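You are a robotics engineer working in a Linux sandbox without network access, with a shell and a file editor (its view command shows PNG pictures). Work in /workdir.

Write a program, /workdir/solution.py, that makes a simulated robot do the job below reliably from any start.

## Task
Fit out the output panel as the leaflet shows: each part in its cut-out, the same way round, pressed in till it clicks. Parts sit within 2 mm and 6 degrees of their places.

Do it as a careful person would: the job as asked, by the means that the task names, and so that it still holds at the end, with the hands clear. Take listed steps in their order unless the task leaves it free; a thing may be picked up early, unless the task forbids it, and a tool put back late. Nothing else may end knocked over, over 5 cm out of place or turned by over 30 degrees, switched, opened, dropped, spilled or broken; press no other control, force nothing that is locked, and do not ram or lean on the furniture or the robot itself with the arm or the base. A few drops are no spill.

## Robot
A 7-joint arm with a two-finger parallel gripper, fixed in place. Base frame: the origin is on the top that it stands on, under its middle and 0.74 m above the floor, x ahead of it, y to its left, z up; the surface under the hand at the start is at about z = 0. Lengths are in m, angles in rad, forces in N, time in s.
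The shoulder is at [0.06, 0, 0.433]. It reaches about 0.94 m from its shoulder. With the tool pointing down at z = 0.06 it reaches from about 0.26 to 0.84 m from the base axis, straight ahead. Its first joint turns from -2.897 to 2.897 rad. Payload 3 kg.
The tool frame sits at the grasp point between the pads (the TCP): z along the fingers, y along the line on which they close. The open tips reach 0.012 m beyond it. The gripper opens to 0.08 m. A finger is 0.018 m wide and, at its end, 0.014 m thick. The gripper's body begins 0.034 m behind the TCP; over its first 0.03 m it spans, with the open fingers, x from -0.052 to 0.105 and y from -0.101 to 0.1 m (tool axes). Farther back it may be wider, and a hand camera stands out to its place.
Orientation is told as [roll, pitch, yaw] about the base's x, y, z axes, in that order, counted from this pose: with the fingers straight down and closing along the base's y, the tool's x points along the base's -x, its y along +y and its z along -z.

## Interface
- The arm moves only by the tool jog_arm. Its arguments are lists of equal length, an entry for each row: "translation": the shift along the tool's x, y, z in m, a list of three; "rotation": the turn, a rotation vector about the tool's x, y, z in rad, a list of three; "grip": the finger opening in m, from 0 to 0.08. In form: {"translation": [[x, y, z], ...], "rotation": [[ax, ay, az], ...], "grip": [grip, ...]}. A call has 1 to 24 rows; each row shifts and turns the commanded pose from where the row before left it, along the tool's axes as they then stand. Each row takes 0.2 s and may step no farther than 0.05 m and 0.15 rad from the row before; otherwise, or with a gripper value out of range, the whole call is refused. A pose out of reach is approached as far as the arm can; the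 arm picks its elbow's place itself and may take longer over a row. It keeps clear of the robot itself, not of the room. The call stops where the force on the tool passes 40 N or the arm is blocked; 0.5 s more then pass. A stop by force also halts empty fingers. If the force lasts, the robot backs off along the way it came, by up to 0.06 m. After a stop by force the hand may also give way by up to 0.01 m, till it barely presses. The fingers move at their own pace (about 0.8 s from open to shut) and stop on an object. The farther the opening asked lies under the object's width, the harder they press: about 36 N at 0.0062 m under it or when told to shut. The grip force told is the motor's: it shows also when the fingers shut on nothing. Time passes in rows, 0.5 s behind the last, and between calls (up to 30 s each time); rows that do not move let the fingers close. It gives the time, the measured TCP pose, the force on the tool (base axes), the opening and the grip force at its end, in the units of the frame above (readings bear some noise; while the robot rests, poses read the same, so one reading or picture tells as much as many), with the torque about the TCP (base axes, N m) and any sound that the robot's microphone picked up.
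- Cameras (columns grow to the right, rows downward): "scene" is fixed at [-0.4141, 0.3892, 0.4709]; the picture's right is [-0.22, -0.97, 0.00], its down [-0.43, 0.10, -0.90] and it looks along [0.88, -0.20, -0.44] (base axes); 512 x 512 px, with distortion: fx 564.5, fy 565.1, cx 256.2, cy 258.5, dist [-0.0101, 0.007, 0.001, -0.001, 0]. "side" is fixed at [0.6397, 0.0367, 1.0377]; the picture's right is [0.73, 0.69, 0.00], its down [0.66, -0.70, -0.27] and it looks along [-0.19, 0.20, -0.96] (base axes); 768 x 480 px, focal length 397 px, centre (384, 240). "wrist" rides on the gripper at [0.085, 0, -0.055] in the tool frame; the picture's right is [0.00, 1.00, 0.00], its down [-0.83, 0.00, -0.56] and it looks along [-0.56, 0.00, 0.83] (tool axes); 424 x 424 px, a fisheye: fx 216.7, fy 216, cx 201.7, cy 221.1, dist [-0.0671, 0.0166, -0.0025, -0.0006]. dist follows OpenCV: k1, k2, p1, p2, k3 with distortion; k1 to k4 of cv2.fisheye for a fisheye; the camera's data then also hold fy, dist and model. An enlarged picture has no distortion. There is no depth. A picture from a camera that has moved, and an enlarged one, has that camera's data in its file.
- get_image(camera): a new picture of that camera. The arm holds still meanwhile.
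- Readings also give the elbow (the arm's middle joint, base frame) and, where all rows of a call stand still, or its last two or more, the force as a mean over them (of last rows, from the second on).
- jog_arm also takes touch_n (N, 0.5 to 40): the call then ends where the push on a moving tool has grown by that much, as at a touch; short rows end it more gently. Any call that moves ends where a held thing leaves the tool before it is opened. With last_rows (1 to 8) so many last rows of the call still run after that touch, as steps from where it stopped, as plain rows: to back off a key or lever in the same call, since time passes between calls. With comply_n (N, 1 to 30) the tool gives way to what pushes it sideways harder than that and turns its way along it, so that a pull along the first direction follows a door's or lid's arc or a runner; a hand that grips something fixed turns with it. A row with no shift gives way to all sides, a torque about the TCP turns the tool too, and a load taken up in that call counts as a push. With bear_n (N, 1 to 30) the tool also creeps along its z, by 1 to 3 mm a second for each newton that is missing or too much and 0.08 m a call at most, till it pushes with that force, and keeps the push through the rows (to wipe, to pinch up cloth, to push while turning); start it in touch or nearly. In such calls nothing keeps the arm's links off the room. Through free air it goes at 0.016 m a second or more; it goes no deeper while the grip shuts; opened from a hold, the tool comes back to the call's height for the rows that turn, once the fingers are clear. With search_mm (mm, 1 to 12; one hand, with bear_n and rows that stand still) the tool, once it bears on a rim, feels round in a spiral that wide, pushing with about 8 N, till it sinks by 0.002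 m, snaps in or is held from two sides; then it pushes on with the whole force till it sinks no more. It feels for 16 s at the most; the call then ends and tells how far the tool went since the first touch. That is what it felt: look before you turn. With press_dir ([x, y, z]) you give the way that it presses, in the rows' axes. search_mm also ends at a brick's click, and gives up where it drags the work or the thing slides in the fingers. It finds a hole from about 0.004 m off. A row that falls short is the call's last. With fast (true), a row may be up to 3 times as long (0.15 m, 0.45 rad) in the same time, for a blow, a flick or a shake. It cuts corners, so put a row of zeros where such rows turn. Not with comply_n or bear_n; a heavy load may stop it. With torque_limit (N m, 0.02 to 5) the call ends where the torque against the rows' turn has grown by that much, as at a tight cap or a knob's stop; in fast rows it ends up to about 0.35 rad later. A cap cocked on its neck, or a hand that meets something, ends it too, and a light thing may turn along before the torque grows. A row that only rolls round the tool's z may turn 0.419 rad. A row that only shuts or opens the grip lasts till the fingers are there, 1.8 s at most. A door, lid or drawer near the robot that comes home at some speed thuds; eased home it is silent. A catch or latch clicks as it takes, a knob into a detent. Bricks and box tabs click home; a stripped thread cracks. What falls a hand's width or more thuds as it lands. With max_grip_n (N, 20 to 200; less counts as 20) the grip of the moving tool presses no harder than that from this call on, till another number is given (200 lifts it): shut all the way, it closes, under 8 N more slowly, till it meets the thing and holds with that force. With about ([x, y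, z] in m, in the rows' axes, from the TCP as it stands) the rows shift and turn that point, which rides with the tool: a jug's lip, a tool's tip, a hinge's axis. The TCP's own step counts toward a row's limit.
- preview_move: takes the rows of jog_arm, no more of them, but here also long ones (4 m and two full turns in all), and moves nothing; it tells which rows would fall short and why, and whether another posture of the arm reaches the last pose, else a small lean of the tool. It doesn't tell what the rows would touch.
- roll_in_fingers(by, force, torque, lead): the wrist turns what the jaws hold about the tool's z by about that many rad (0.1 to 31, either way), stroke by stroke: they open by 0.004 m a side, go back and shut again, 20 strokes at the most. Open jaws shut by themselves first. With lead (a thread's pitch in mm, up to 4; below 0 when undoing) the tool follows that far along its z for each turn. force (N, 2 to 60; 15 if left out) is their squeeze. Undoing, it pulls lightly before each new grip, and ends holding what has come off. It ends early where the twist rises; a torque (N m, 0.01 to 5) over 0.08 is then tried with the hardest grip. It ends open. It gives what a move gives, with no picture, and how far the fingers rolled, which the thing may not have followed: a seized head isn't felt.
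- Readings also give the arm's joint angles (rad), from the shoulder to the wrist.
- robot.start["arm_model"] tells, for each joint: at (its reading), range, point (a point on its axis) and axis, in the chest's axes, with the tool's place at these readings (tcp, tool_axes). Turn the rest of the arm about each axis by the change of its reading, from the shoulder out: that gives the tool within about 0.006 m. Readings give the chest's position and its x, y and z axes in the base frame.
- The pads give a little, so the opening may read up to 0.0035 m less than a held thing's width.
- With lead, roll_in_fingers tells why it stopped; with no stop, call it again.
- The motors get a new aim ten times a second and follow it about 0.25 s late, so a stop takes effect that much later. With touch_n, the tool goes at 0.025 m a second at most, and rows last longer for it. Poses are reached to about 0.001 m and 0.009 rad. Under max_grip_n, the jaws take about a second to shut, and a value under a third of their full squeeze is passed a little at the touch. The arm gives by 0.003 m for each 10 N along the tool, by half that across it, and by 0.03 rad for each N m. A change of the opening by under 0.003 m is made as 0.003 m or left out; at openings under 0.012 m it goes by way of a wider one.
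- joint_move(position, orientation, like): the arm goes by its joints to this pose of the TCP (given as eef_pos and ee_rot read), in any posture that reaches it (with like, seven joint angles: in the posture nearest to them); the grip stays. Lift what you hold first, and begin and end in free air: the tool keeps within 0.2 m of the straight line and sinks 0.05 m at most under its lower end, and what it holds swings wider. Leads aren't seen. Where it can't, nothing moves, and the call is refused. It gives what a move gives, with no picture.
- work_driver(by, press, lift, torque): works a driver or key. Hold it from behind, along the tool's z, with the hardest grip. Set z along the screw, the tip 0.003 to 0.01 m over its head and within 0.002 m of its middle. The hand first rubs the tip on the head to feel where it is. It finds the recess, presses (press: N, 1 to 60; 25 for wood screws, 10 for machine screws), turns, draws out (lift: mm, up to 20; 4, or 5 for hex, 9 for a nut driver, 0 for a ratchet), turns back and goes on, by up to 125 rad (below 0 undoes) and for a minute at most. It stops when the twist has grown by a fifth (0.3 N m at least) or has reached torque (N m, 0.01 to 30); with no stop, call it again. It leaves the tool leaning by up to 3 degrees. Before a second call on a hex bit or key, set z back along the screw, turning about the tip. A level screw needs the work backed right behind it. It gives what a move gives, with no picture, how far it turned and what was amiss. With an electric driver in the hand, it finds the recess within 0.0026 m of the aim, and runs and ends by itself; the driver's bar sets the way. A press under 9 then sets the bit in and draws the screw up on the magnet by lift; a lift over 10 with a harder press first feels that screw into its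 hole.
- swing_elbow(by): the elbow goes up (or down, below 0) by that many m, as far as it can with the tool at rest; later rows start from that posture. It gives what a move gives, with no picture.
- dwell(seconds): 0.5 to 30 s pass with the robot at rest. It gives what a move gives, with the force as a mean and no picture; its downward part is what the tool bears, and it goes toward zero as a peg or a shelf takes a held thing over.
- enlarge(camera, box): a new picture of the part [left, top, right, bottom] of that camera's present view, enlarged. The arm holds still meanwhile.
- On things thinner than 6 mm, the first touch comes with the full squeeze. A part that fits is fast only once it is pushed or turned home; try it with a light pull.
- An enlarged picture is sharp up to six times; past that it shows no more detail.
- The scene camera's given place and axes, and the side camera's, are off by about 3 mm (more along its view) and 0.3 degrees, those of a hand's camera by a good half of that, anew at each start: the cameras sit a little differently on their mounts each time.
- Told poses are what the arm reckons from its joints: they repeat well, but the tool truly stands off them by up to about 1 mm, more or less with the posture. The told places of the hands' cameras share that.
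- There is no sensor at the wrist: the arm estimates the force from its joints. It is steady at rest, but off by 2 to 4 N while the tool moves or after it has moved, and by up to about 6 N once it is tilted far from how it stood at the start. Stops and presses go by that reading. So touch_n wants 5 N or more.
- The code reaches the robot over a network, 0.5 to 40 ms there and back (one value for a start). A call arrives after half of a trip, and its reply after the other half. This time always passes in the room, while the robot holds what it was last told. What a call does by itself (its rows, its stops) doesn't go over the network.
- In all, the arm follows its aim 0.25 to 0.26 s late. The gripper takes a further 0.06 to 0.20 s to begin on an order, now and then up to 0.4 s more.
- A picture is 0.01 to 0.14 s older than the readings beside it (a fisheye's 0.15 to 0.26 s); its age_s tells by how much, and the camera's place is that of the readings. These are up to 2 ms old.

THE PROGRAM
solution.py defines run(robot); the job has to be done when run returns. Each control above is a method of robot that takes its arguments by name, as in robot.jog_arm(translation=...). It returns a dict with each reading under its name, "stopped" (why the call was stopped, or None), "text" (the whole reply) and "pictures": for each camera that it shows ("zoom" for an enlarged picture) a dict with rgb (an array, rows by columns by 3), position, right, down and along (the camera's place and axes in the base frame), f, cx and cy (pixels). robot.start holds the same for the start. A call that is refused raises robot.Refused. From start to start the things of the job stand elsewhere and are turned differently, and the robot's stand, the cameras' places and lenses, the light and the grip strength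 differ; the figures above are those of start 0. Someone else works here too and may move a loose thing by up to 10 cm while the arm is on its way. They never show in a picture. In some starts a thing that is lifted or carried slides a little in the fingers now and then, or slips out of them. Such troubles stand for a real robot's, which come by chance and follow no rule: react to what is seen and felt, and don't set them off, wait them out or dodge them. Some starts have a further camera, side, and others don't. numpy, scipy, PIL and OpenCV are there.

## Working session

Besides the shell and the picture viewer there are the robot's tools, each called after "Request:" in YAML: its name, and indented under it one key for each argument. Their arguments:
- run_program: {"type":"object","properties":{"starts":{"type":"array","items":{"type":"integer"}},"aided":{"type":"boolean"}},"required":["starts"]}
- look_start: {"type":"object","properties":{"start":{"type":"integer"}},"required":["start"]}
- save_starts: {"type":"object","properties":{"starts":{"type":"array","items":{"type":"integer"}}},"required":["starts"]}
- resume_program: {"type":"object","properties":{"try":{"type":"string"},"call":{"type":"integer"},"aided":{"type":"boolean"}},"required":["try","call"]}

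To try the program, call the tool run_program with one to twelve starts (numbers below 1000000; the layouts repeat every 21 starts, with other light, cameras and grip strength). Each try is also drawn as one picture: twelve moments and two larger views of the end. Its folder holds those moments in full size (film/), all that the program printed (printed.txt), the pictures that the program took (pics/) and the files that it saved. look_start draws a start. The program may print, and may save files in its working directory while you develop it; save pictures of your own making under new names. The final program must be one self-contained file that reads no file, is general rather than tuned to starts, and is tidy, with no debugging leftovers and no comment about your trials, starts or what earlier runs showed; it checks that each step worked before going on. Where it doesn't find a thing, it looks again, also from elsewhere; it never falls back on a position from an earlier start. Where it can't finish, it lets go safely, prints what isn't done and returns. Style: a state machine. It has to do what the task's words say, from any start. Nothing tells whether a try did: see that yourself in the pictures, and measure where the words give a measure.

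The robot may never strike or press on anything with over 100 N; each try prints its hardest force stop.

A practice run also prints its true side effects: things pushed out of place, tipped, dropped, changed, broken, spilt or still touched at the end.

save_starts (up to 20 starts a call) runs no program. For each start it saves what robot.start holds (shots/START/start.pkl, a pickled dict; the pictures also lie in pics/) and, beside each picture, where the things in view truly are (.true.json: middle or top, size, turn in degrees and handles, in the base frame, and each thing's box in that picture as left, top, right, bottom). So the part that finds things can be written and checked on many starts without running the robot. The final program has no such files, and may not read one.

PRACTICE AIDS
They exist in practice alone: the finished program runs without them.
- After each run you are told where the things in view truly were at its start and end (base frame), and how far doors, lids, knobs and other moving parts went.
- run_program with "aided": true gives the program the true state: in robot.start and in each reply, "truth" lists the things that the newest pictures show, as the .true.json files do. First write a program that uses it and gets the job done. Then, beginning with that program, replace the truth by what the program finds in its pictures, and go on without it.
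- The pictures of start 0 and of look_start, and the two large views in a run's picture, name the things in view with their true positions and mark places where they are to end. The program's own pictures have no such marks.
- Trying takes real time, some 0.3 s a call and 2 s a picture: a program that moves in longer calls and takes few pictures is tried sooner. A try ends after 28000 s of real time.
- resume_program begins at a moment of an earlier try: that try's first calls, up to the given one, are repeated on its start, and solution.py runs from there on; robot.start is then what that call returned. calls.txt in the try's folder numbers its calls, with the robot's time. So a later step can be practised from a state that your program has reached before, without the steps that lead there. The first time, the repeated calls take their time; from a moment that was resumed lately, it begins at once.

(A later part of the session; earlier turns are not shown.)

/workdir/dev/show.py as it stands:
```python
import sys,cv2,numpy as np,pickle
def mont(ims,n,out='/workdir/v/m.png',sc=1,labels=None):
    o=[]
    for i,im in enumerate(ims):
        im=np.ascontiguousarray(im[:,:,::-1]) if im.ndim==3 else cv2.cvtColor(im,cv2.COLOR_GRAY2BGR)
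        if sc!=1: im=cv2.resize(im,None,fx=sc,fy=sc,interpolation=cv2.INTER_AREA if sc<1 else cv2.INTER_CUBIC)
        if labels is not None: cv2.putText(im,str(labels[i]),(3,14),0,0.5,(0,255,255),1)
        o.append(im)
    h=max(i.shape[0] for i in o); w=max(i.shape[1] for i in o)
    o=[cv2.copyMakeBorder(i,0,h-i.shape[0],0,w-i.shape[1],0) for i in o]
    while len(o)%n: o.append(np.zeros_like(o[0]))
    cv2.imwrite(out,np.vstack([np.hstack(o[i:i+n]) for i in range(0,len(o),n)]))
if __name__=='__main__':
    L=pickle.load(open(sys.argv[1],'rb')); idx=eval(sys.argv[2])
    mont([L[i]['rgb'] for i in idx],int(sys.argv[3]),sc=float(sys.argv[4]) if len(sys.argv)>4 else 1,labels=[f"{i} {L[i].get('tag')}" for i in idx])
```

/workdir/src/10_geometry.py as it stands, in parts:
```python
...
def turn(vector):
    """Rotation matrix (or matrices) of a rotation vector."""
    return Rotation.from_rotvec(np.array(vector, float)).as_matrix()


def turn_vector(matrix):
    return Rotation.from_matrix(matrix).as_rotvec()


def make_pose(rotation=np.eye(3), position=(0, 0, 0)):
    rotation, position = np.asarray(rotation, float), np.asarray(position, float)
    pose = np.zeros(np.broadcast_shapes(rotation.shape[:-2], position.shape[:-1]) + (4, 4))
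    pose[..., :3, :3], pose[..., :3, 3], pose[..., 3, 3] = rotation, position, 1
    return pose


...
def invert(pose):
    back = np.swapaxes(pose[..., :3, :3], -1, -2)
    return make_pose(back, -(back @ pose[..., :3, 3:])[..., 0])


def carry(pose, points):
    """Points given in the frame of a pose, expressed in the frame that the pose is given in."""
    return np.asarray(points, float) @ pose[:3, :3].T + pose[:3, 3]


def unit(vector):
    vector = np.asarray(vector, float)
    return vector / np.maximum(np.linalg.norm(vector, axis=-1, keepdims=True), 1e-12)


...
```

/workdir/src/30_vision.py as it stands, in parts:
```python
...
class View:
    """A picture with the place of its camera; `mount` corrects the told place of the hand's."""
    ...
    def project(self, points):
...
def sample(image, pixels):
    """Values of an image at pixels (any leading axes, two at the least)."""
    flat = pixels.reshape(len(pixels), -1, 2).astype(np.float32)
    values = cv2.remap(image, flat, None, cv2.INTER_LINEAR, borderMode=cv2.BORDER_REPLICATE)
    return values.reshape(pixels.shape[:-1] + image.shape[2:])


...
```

```bash
cd /workdir && cat solution.py; cat dev/t2.py dev/t3.py; ls shots/0 shots/0/pics runs/*; python3 -c "
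import pickle,json
s=pickle.load(open('shots/0/start.pkl','rb'))
for k,v in s.items():
    if k=='pictures':
        for c,p in v.items(): print(c,{a:(b if a!='rgb' else b.shape) for a,b in p.items()})
    else: print(k,v)
print(open('shots/0/pics/000_scene.true.json').read()[:3000])
"; python3 -c "import numpy,scipy,cv2,sys;print(numpy.__version__,scipy.__version__,cv2.__version__,sys.version)"; pip list 2>/dev/null | head -50
```

```text
import sys; sys.path.insert(0,'/workdir/dev')
from x2 import *
def run(robot):
    a=A(robot); pal=make_pose(turn(-45*DEG*Z),[0.4915,-0.0815,0]); P=lambda *p:carry(pal,p)
    up=lambda G,h:shift(Z*h)@G
    def truth(n): log([ (t['centre'],t['yaw'],t['tilt']) for t in a.pics[-1]['truth'] if t['name']==n])
    def press(p,yaw,top):
        G=down(yaw,P(p[0],p[1],top+0.012+0.006)); a.line(up(G,0.02),0.0,hold=4); a.line(G); a.rep('pre')
        a.line(up(G,-0.025),step=0.002,touch_n=30); log(a.r['text']); a.settle(); a.rep('after')
        a.line(up(G,0.07),0.08,hold=4); a.look(P(p[0],p[1],0.05),0.04,'pressed')
    # outlet
    G=down(-67,[0.296,-0.054,0.046]); a.swing(up(G,0.08)); a.look(np.array([0.296,-0.054,0.03]),0.04,'pre'); a.line(G,0.06,step=0.02); a.line(G,0.0,max_grip_n=30); a.line(up(G,0.08),step=0.02)
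    a.settle(); a.look(carry(a.pose,[0,0,0.018]),0.036,'held'); truth('mains outlet')
    G=down(-45,P(-0.09,-0.002,0.046-0.014+0.048)); a.swing(up(G,0.04)); a.line(up(G,0.004),step=0.01); a.settle(); a.look(carry(a.pose,[0,0,0.022]),0.04,'hover'); truth('mains outlet')
    a.line(up(G,-0.017),step=0.002,touch_n=8); a.look(carry(a.pose,[0,0,0.018]),0.04,'in'); truth('mains outlet')
    a.line(a.aim,0.056,hold=2);a.look(carry(a.pose,[0,0,0.018]),0.04,'open'); truth('mains outlet')
    a.line(up(G,0.02)); press((-0.09,-0.002),-45,0.06); truth('mains outlet')
    # rocker
    G=down(-45,[0.735,-0.247,0.044]); a.swing(up(G,0.08)); a.line(G,0.04,step=0.02); a.line(G,0.0); a.line(up(G,0.08),step=0.02)
    a.settle(); a.look(carry(a.pose,[0,0,0.014]),0.03,'held'); truth('rocker switch')
    G=down(-45,P(0.098+0.001,0.02,0.044-0.014+0.048)); a.swing(up(G,0.04)); a.line(up(G,0.004),step=0.01); a.settle(); a.look(carry(a.pose,[0,0,0.02]),0.035,'hover'); truth('rocker switch')
    a.line(up(G,-0.015),step=0.002,touch_n=8); a.look(carry(a.pose,[0,0,0.018]),0.035,'in'); truth('rocker switch')
    a.line(a.aim,0.042,hold=2);a.look(carry(a.pose,[0,0,0.018]),0.035,'open'); truth('rocker switch')
    a.line(up(G,0.03)); press((0.098,0.02),-45,0.066); truth('rocker switch')
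    # lamp, tilted
    pose=[p for s,n,p in pickle.load(open('/workdir/dev/poses.pkl','rb')) if s==4 and n=='pilot lamp'][0]; log(pose)
    zp=pose[:3,2]; yaw=np.degrees(np.arctan2(-zp[1],-zp[0]))+180; c=carry(pose,[0,0,0.0255]); log(yaw)
    G=down(yaw,c,-45); G=G@shift([0,0,-0.002]); G[2,3]=max(G[2,3],0.0145); log(G)
    a.swing(up(G,0.10)); a.line(up(G,0.04),0.03); a.look(c,0.035,'pre'); a.line(G,step=0.005,touch_n=8); a.line(a.aim,0.0); a.line(up(G,0.10),step=0.02)
    a.settle(); a.look(carry(a.pose,[0,0,0.005]),0.035,'held'); truth('pilot lamp')
    # fine positioning
    rng=np.random.default_rng(0); G=a.aim
    for i in range(10):
        a.line(shift(rng.normal(size=3)*0.003)@G,hold=1)
    for i in range(8):
        a.line(shift([0.0002*i,0,0.005])@G); a.line(shift([0.0002*i,0,0.0])@G,step=0.002); log(a.q)
import sys,pickle; sys.path.insert(0,'/workdir/dev')
from show import mont
for f in ('00_head','10_geometry','40_arm','30_vision'): exec(open(f'/workdir/src/{f}.py').read())
np.set_printoptions(suppress=True,precision=4,linewidth=150)
L=pickle.load(open('runs/005_start4/log.pkl','rb'))+pickle.load(open('runs/004_start4/log.pkl','rb'))
E=[]
for p in L:
    r=p['reading']; T=make_pose(Rotation.from_euler('xyz',r['ee_rot']).as_matrix()@TOOL_DOWN,r['eef_pos']); F=tool_pose(r['joint angles'])
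    e=list((F[:3,3]-T[:3,3])*1e3)+list(turn_vector(T[:3,:3].T@F[:3,:3])*1e3)
    if p['cam']=='wrist':
        W=View(p).tool; e+=list((invert(T)@W)[:3,3]*1e3)+list(turn_vector(T[:3,:3].T@W[:3,:3])*1e3); E.append(e)
print(np.mean(E,0),np.std(E,0))
Q=postures(T[None])[0]; ok=~np.isnan(Q[:,0]); print(ok.sum(),np.abs(tool_pose(Q[ok])-T).max(),Q[ok][np.argmin(length(Q[ok]-r['joint angles']))],r['joint angles'])
def wire(im,v,B,col):
    for P,h in zip(B.poses,B.halves):
        c=np.array([[i,j,k] for i in(-1,1) for j in (-1,1) for k in (-1,1)])*h; u=v.project(carry(P,c))
        for a in range(8):
            for b in (1,2,4):
                if not a&b: cv2.line(im,tuple((u[a]*16).astype(int)),tuple((u[a|b]*16).astype(int)),col,1,cv2.LINE_AA,4)
def drawarm(p,r):
    v=View(p); im=p['rgb'].copy(); T=make_pose(Rotation.from_euler('xyz',r['ee_rot']).as_matrix()@TOOL_DOWN,r['eef_pos'])
    wire(im,v,HAND_BOXES.at(T),(255,0,0)); wire(im,v,finger_boxes(r['opening']).at(T),(0,200,0)); wire(im,v,arm_boxes(r['joint angles']),(0,0,255)); wire(im,v,STAND_BOXES,(255,255,0)); return im
if __name__=='__main__':
  ims=[drawarm(L[i],L[i]['reading']) for i in (0,6,10,14)]
  for s,c in ((23,'scene'),(4,'scene'),(34,'scene'),(2,'side')):
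    d=pickle.load(open(f'shots/{s}/start.pkl','rb')); ims.append(drawarm(d['pictures'][c],d)[:,:512])
  mont(ims,4,sc=0.95)
import sys,pickle; sys.path.insert(0,'/workdir/dev')
from fitparts import *
np.set_printoptions(suppress=True,precision=0,linewidth=170)
cal=dict(zip((4,16,10),pickle.load(open('dev/cal.pkl','rb'))))
FX=Shape([box_block(0,(-680,680),(-400,400),(-20,0)),box_block(1,(-340,340),(-120,120),(0,14)),box_block(2,(-140,140),(-66,66),(14,45)),box_block(2,(-290,-210),(-85,85),(14,22)),box_block(2,(190,322),(-90,90),(14,22)),box_block(3,(-128,128),(-54,54),(44,48))],spacing=0.1)
for s in (4,16,10):
    L=pickle.load(open(f'runs/005_start{s}/log.pkl','rb')); pal,mount=cal[s]; print(s)
    for p in L[15::4]:
        if p['cam']!='wrist': continue
        v=View(p,mount); px=np.mgrid[4:424:6,4:424:6].reshape(2,-1).T; back=invert(pal)
        d,m,n=FX.cast(carry(back,v.eye),v.rays(px)@back[:3,:3].T); c=v.rgb[px[:,1],px[:,0]]
        print(str(p['tag']).ljust(26),[np.median(c[(m==k)&(n[:,2]>.9)],0) if ((m==k)&(n[:,2]>.9)).sum()>200 else '-' for k in range(4)].__repr__().replace('array',''))
runs/003_start4:
calls.txt
film
film.png
log.pkl
pics
printed.txt
solution.py

runs/004_start4:
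calls.txt
film
film.png
log.pkl
pics
printed.txt
solution.py

runs/005_start10:
calls.txt
film
film.png
log.pkl
pics
printed.txt
solution.py

runs/005_start16:
calls.txt
film
film.png
log.pkl
pics
printed.txt
solution.py

runs/005_start4:
calls.txt
film
film.png
log.pkl
pics
printed.txt
solution.py

runs/006_start4:
calls.txt
film
film.png
log.pkl
log.txt
pics
printed.txt
solution.py

shots/0:
pics
start.pkl

shots/0/pics:
000_scene.json
000_scene.png
000_scene.true.json
000_side.json
000_side.png
000_side.true.json
000_wrist.json
000_wrist.png
000_wrist.true.json
stopped None
text time_s: 0.0
eef_pos: [0.2939, 0.3859, 0.2865]
ee_rot: [0.0, 0.0, -0.002]
wrist_force: [0.0, 0.0, 0.0]
wrist_torque: [0.0, 0.0, 0.0]
opening: 0.08
grasp_force: 0.0
joint angles: [0.99, -0.045, 0.037, 2.548, 0.003, 0.641, 1.025]
elbow: [0.0953, 0.0582, 0.7519]
chest position: [-0.0, -0.0001, 0.4331]
chest axes: [[1.0, -0.0004, 0.0], [0.0004, 1.0, 0.0], [0.0, 0.0, 1.0]]
time_s 0.0
eef_pos [0.2939, 0.3859, 0.2865]
ee_rot [0.0, 0.0, -0.002]
wrist_force [0.0, 0.0, 0.0]
wrist_torque [0.0, 0.0, 0.0]
opening 0.08
grasp_force 0.0
joint angles [0.99, -0.045, 0.037, 2.548, 0.003, 0.641, 1.025]
elbow [0.0953, 0.0582, 0.7519]
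chest position [-0.0, -0.0001, 0.4331]
chest axes [[1.0, -0.0004, 0.0], [0.0004, 1.0, 0.0], [0.0, 0.0, 1.0]]
scene {'position': array([-0.4141,  0.3892,  0.4709]), 'right': array([-0.2228, -0.9749,  0.    ]), 'down': array([-0.4254,  0.0972, -0.8998]), 'along': array([ 0.8772, -0.2004, -0.4364]), 'f': 564.5, 'cx': 256.2, 'cy': 258.5, 'fy': 565.1, 'dist': array([-0.0101,  0.007 ,  0.001 , -0.001 ,  0.    ]), 'model': 'radial', 'age_s': 0.125, 'rgb': (512, 512, 3)}
wrist {'position': array([0.2091, 0.3853, 0.3415]), 'right': array([-1.1e-03,  1.0e+00,  5.0e-04]), 'down': array([8.263e-01, 6.000e-04, 5.631e-01]), 'along': array([ 0.5631,  0.001 , -0.8263]), 'f': 216.7, 'cx': 201.7, 'cy': 221.1, 'fy': 216.0, 'dist': array([-0.0671,  0.0166, -0.0025, -0.0006]), 'model': 'fisheye', 'age_s': 0.203, 'rgb': (424, 424, 3)}
side {'position': array([0.6397, 0.0367, 1.0377]), 'right': array([0.7265, 0.6872, 0.    ]), 'down': array([ 0.6613, -0.6992, -0.2716]), 'along': array([-0.1866,  0.1973, -0.9624]), 'f': 397.3, 'cx': 384.0, 'cy': 240.0, 'age_s': 0.138, 'rgb': (480, 768, 3)}
arm_model {'at': [0.9896, -0.0459, 0.03735, 2.54766, 0.00297, 0.64001, 1.02503], 'range': [[-2.86234, 2.86234], [-1.72788, 1.72788], [-2.86234, 2.86234], [0.10472, 3.03687], [-2.86234, 2.86234], [-0.57596, 3.12414], [-3.64774, 2.07694]], 'point': [[0.06, 0.0, 0.0], [0.06, 0.0, 0.0], [0.052, -0.0121, 0.3157], [0.0947, 0.0584, 0.3195], [0.248, 0.311, 0.0607], [0.248, 0.311, 0.0607], [0.2937, 0.3861, -0.0464]], 'axis': [[0.0, 0.0, 1.0], [-0.8358, 0.5491, 0.0], [-0.0252, -0.0383, 0.9989], [-0.8556, 0.5176, -0.0017], [0.3101, 0.5101, -0.8023], [-0.8544, 0.5196, 0.0001], [-0.0002, -0.0002, -1.0]], 'slides': [False, False, False, False, False, False, False], 'tcp': [0.2936, 0.3861, -0.1464], 'tool_axes': [[-1.0, 0.0005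, 0.0002], [0.0005, 1.0, -0.0002], [-0.0002, -0.0002, -1.0]]}
{"time_s": 0.0, "things": [{"name": "mains outlet", "centre": [0.049, 0.336, 0.023], "size": [0.046, 0.046, 0.028], "yaw": 165.0, "tilt": 40, "foot_top_z": [-0.003, 0.048], "box": [186, 419, 232, 466]}, {"name": "mains outlet", "centre": [0.272, 0.14, 0.021], "size": [0.046, 0.046, 0.028], "yaw": 101.0, "tilt": 82, "foot_top_z": [-0.003, 0.046], "box": [303, 295, 333, 320]}, {"name": "volt meter", "centre": [0.773, 0.179, 0.014], "size": [0.05, 0.031, 0.026], "yaw": 67.0, "tilt": 83, "foot_top_z": [-0.003, 0.031], "box": [220, 198, 243, 215]}, {"name": "charging module", "centre": [0.639, 0.173, 0.024], "size": [0.036, 0.022, 0.03], "yaw": -24.0, "tilt": 90, "foot_top_z": [0.011, 0.036], "box": [237, 218, 255, 233]}, {"name": "rocker switch", "centre": [0.695, 0.345, 0.031], "size": [0.026, 0.032, 0.033], "yaw": 0.0, "tilt": 0, "foot_top_z": [0.014, 0.047], "box": [152, 210, 168, 226]}, {"name": "reset breaker", "centre": [0.623, 0.422, 0.017], "size": [0.022, 0.021, 0.039], "yaw": 23.0, "tilt": 53, "foot_top_z": [-0.003, 0.037], "box": [113, 234, 131, 252]}, {"name": "pilot lamp", "centre": [0.732, 0.392, 0.022], "size": [0.017, 0.017, 0.034], "yaw": 16.0, "tilt": 85, "foot_top_z": [0.012, 0.031], "box": [128, 214, 144, 223]}, {"name": "panel leaflet", "centre": [0.362, 0.571, 0.133], "size": [0.42, 0.193, 0.265], "yaw": -2.0, "tilt": 0, "foot_top_z": [0.0, 0.265], "box": [-5, 141, 98, 429]}, {"name": "output panel", "centre": [0.405, 0.29, 0.042], "size": [0.256, 0.108, 0.012], "yaw": 0.0, "tilt": 0, "foot_top_z": [0.036, 0.048], "box": [166, 238, 255, 318]}, {"name": "output panel pallet", "centre": [0.405, 0.29, 0.023], "size": [0.68, 0.24, 0.045], "yaw": 0.0, "tilt": 0, "foot_top_z": [0.0, 0.045], "box":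 [128, 212, 334, 457]}]}
2.3.5 1.16.1 4.12.0 3.13.15 (main, Aug  5 2026, 12:25:43) [GCC 15.3.0]
```

View /workdir/start0/pics/000_scene.png

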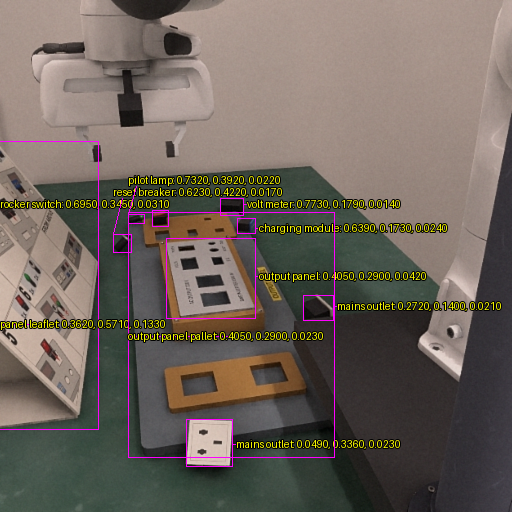

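View /workdir/start0/pics/000_wrist.png

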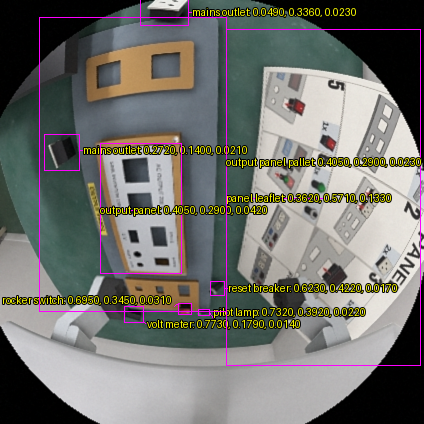

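```bash
cd /workdir && python3 -c "
import pickle
for s in (4,16,10):
    L=pickle.load(open(f'runs/005_start{s}/log.pkl','rb')); print(s,len(L),[(i,p['tag'],p['cam'],int(p['f'])) for i,p in enumerate(L)][:20])
" ; python3 dev/show.py runs/005_start10/log.pkl "list(range(0,43,2))" 6 0.7
```

```text
4 52 [(0, ('hand', 90, 0.08), 'scene', 1425), (1, ('hand', 90, 0.08), 'scene', 3373), (2, ('pad', 90, 0.08), 'wrist', 235), (3, ('hand', 90, 0.0), 'scene', 1425), (4, ('hand', 90, 0.0), 'scene', 3373), (5, ('pad', 90, 0.0), 'wrist', 228), (6, ('hand', 0, 0.08), 'scene', 1425), (7, ('hand', 0, 0.08), 'scene', 3373), (8, ('pad', 0, 0.08), 'wrist', 225), (9, ('hand', 0, 0.0), 'scene', 1425), (10, ('hand', 0, 0.0), 'scene', 3373), (11, ('pad', 0, 0.0), 'wrist', 236), (12, ('hand', 0, 0.04), 'scene', 1425), (13, ('hand', 0, 0.04), 'scene', 3373), (14, ('pad', 0, 0.04), 'wrist', 226), (15, 'leaf', 'wrist', 98), (16, 'above', 'wrist', 1110), (17, ('panel', 0), 'wrist', 377), (18, ('panel', 0), 'wrist', 677), (19, ('panel', 0), 'wrist', 903)]
16 56 [(0, ('hand', 90, 0.08), 'scene', 1379), (1, ('hand', 90, 0.08), 'scene', 2516), (2, ('pad', 90, 0.08), 'wrist', 233), (3, ('hand', 90, 0.0), 'scene', 1379), (4, ('hand', 90, 0.0), 'scene', 2516), (5, ('pad', 90, 0.0), 'wrist', 231), (6, ('hand', 0, 0.08), 'scene', 1379), (7, ('hand', 0, 0.08), 'scene', 2516), (8, ('pad', 0, 0.08), 'wrist', 230), (9, ('hand', 0, 0.0), 'scene', 1379), (10, ('hand', 0, 0.0), 'scene', 2516), (11, ('pad', 0, 0.0), 'wrist', 235), (12, ('hand', 0, 0.04), 'scene', 1379), (13, ('hand', 0, 0.04), 'scene', 2516), (14, ('pad', 0, 0.04), 'wrist', 228), (15, 'leaf', 'wrist', 98), (16, 'above', 'wrist', 1099), (17, ('panel', 0), 'wrist', 382), (18, ('panel', 0), 'wrist', 682), (19, ('panel', 0), 'wrist', 898)]
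10 56 [(0, ('hand', 90, 0.08), 'scene', 1441), (1, ('hand', 90, 0.08), 'scene', 3387), (2, ('pad', 90, 0.08), 'wrist', 233), (3, ('hand', 90, 0.0), 'scene', 1441), (4, ('hand', 90, 0.0), 'scene', 3387), (5, ('pad', 90, 0.0), 'wrist', 229), (6, ('hand', 0, 0.08), 'scene', 1441), (7, ('hand', 0, 0.08), 'scene', 3387), (8, ('pad', 0, 0.08), 'wrist', 228), (9, ('hand', 0, 0.0), 'scene', 1441), (10, ('hand', 0, 0.0), 'scene', 3387), (11, ('pad', 0, 0.0), 'wrist', 228), (12, ('hand', 0, 0.04), 'scene', 1441), (13, ('hand', 0, 0.04), 'scene', 3387), (14, ('pad', 0, 0.04), 'wrist', 236), (15, 'leaf', 'wrist', 98), (16, 'above', 'wrist', 1110), (17, ('panel', 0), 'wrist', 392), (18, ('panel', 0), 'wrist', 686), (19, ('panel', 0), 'wrist', 901)]
```

View /workdir/v/m.png

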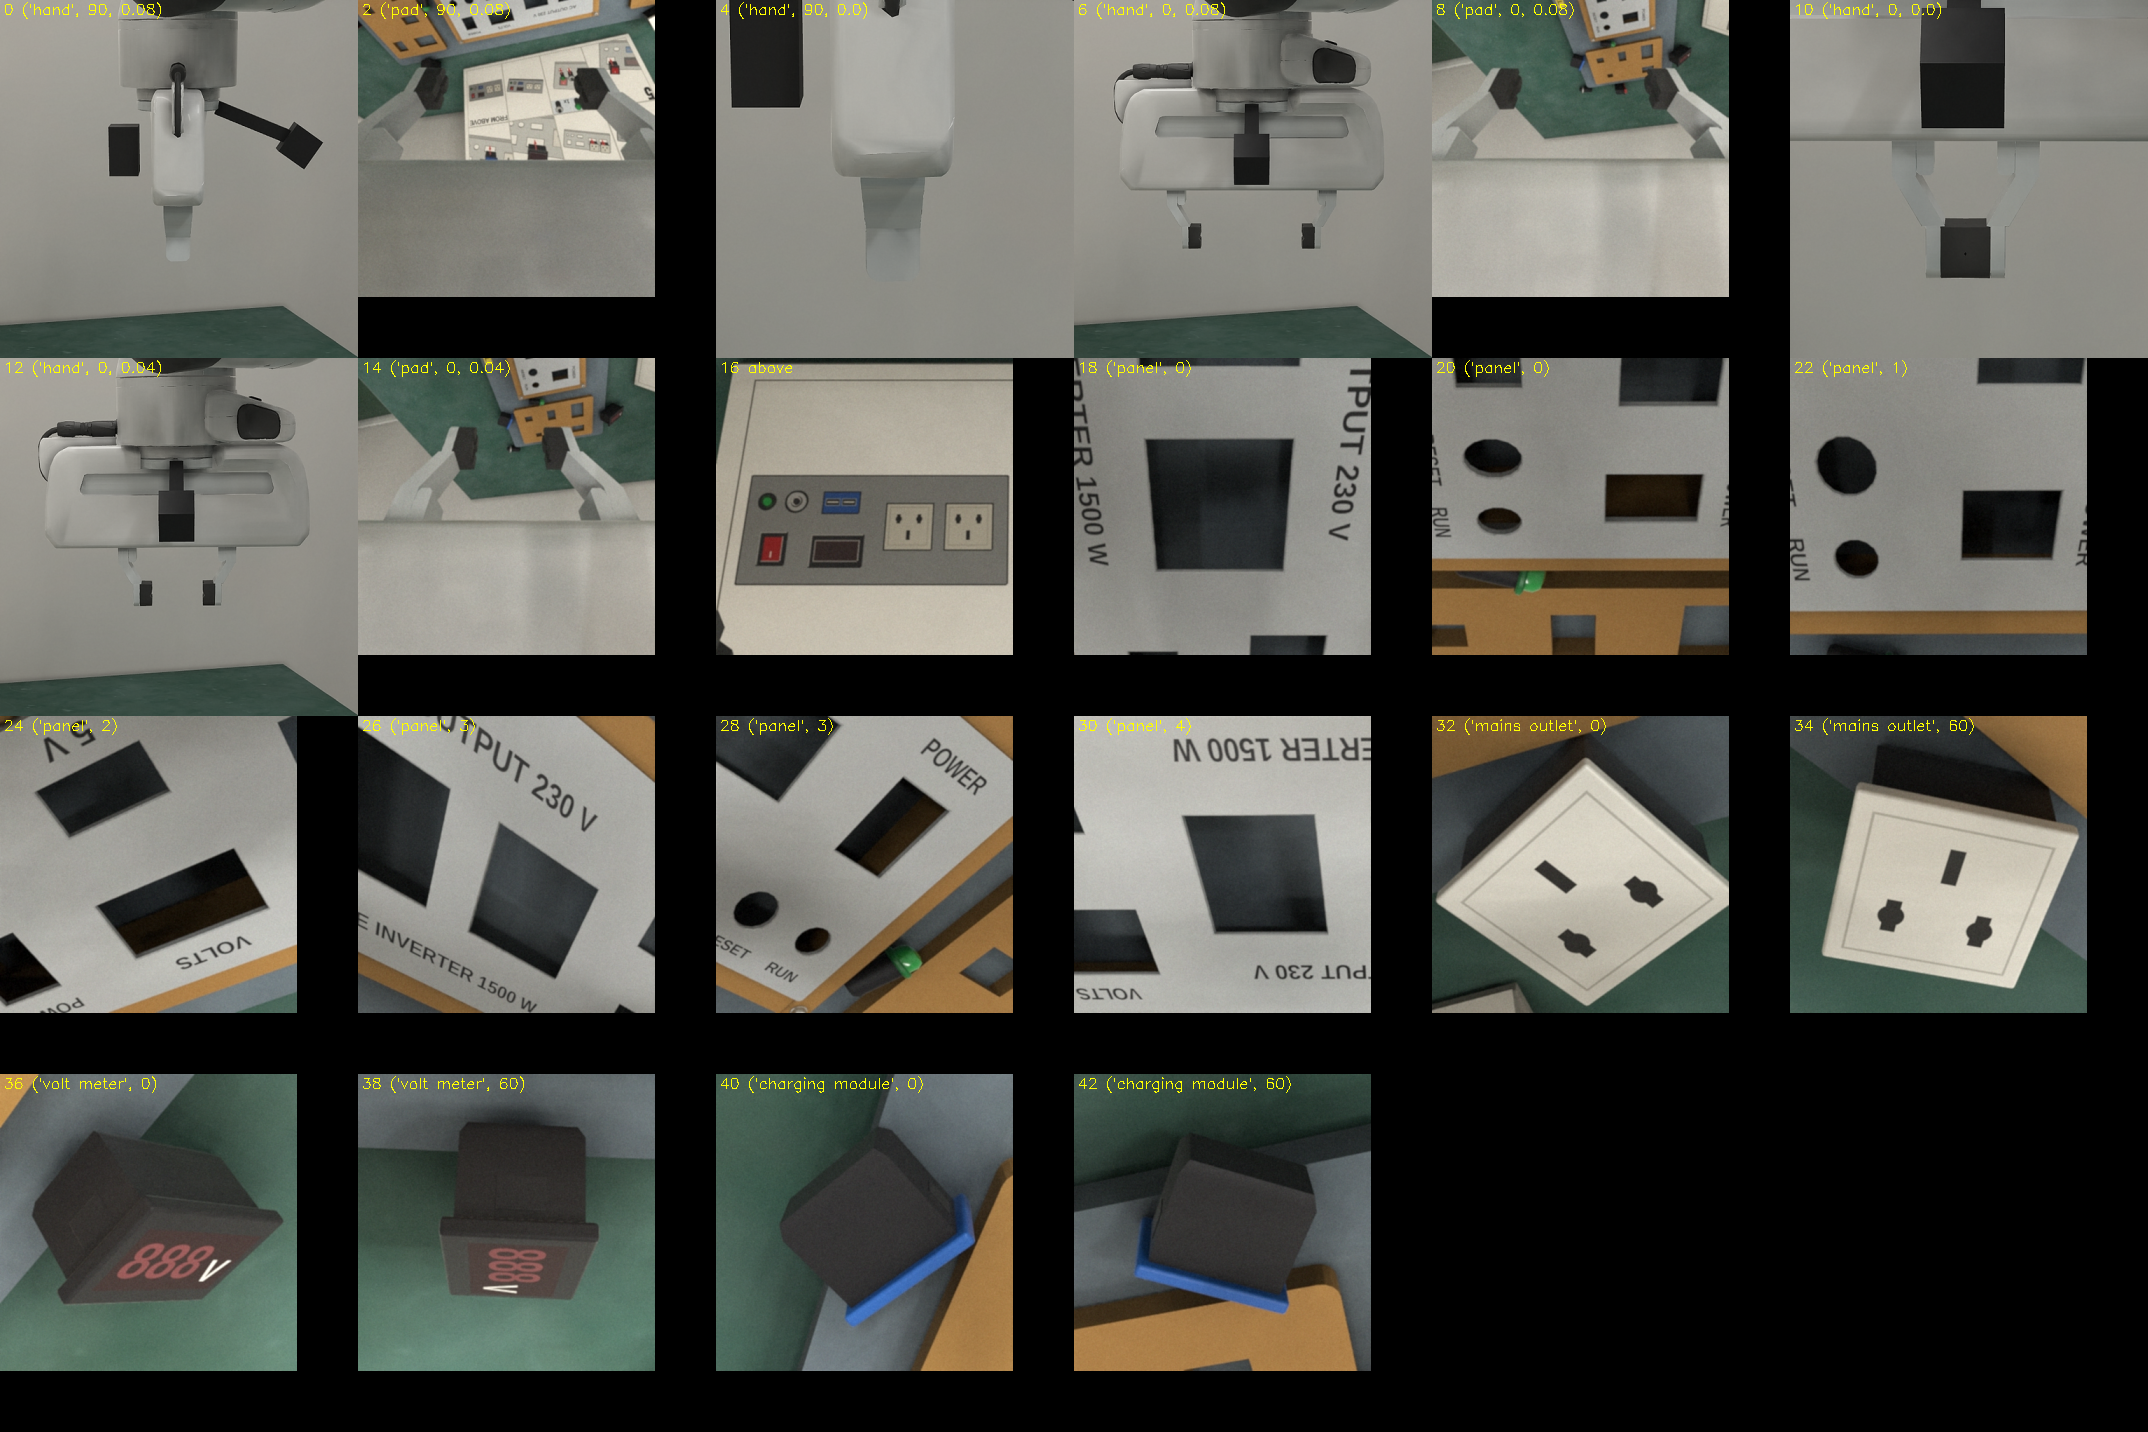

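```bash
cd /workdir && cat > dev/t4.py <<'E'
import sys,pickle,json; sys.path.insert(0,'/workdir/dev')
from fitparts import *
np.set_printoptions(suppress=True,precision=2,linewidth=170)
cal=dict(zip((4,16,10),pickle.load(open('dev/cal.pkl','rb'))))
ims=[]
for s,name,pose in pickle.load(open('dev/poses.pkl','rb')):
    if name!='volt meter': continue
    L=pickle.load(open(f'runs/005_start{s}/log.pkl','rb'))
    for p in [p for p in L if p['tag'][0]==name]:
        v=View(p,cal[s][1])
        if unit(v.eye-pose[:3,3])@pose[:3,2]<0.4: continue
        g=np.stack(np.meshgrid(np.arange(-25,25,0.1),np.arange(16,-16,-0.1)),-1); P=np.dstack([g,np.full(g.shape[:2],25.9)])*MM
        im=sample(v.rgb,v.project(carry(pose,P))); im[::50,::50]=(0,255,0); im[160,:]=im[160,:]//2+60; im[:,250]=im[:,250]//2+60; ims.append(im)
ims=ims[:3]
for s in (23,4,34): ims.append(pickle.load(open(f'shots/{s}/start.pkl','rb'))['pictures']['scene']['rgb'])
mont(ims,3)
E=[]
for s in range(40):
    d=pickle.load(open(f'shots/{s}/start.pkl','rb')); T=make_pose(Rotation.from_euler('xyz',d['ee_rot']).as_matrix()@np.diag([-1.,1,-1]),d['eef_pos'])
    W=invert(T)@View(d['pictures']['wrist']).told; E.append(list(W[:3,3]*1e3)+list(turn_vector(W[:3,:3]@turn(-np.pi/2*Z))*1e3)+d['eef_pos']+d['ee_rot'])
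print(np.array(E)[:12]); print(np.mean(E,0),np.std(E,0),np.min(E,0),np.max(E,0),sep='\n')
E
python3 dev/t4.py
```

```text
[[  84.8    -0.77  -55.     -1.4  -598.18   -2.84    0.29    0.39    0.29    0.      0.     -0.  ]
 [  84.8    -0.4   -54.6     2.55 -597.4     0.18    0.36    0.33    0.33    0.      0.      0.  ]
 [  84.7    -0.64  -55.1    -0.33 -596.32    0.31    0.23   -0.41    0.35   -0.      0.      0.  ]
 [  84.5    -0.8   -54.7    -0.54 -598.26    1.16    0.32    0.25    0.36    0.      0.      0.  ]
 [  84.5    -0.8   -54.7     0.53 -598.99    0.37    0.38   -0.27    0.28    0.      0.      0.  ]
 [  84.7    -0.9   -55.      0.26 -597.77   -0.48   -0.09    0.32    0.28    0.      0.      0.  ]
 [  84.89   -0.8   -54.77   -1.75 -596.35    0.63    0.43    0.25    0.35    0.     -0.      0.  ]
 [  84.81   -0.63  -55.13   -1.17 -596.8     0.4     0.48    0.03    0.28    0.      0.      0.  ]
 [  84.8    -0.5   -54.7     1.06 -597.54    0.84    0.42   -0.25    0.33    0.      0.      0.  ]
 [  84.4    -0.7   -54.9     0.16 -598.04    0.48    0.45   -0.17    0.32    0.      0.      0.  ]
 [  84.7    -0.6   -54.7    -0.37 -596.1    -0.75    0.37    0.33    0.29    0.      0.      0.  ]
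 [  84.8    -0.76  -54.9     0.28 -595.46    0.22    0.51    0.22    0.32   -0.      0.      0.  ]]
[  84.65   -0.68  -54.88    0.04 -597.13   -0.19    0.38    0.07    0.33   -0.      0.     -0.  ]
[0.16 0.13 0.14 1.07 0.96 0.97 0.15 0.26 0.03 0.   0.   0.  ]
[  84.4    -0.9   -55.13   -1.75 -598.99   -2.84   -0.14   -0.54    0.28   -0.     -0.     -0.01]
[  84.91   -0.4   -54.6     3.24 -595.38    1.28    0.52    0.47    0.38    0.      0.      0.  ]
```

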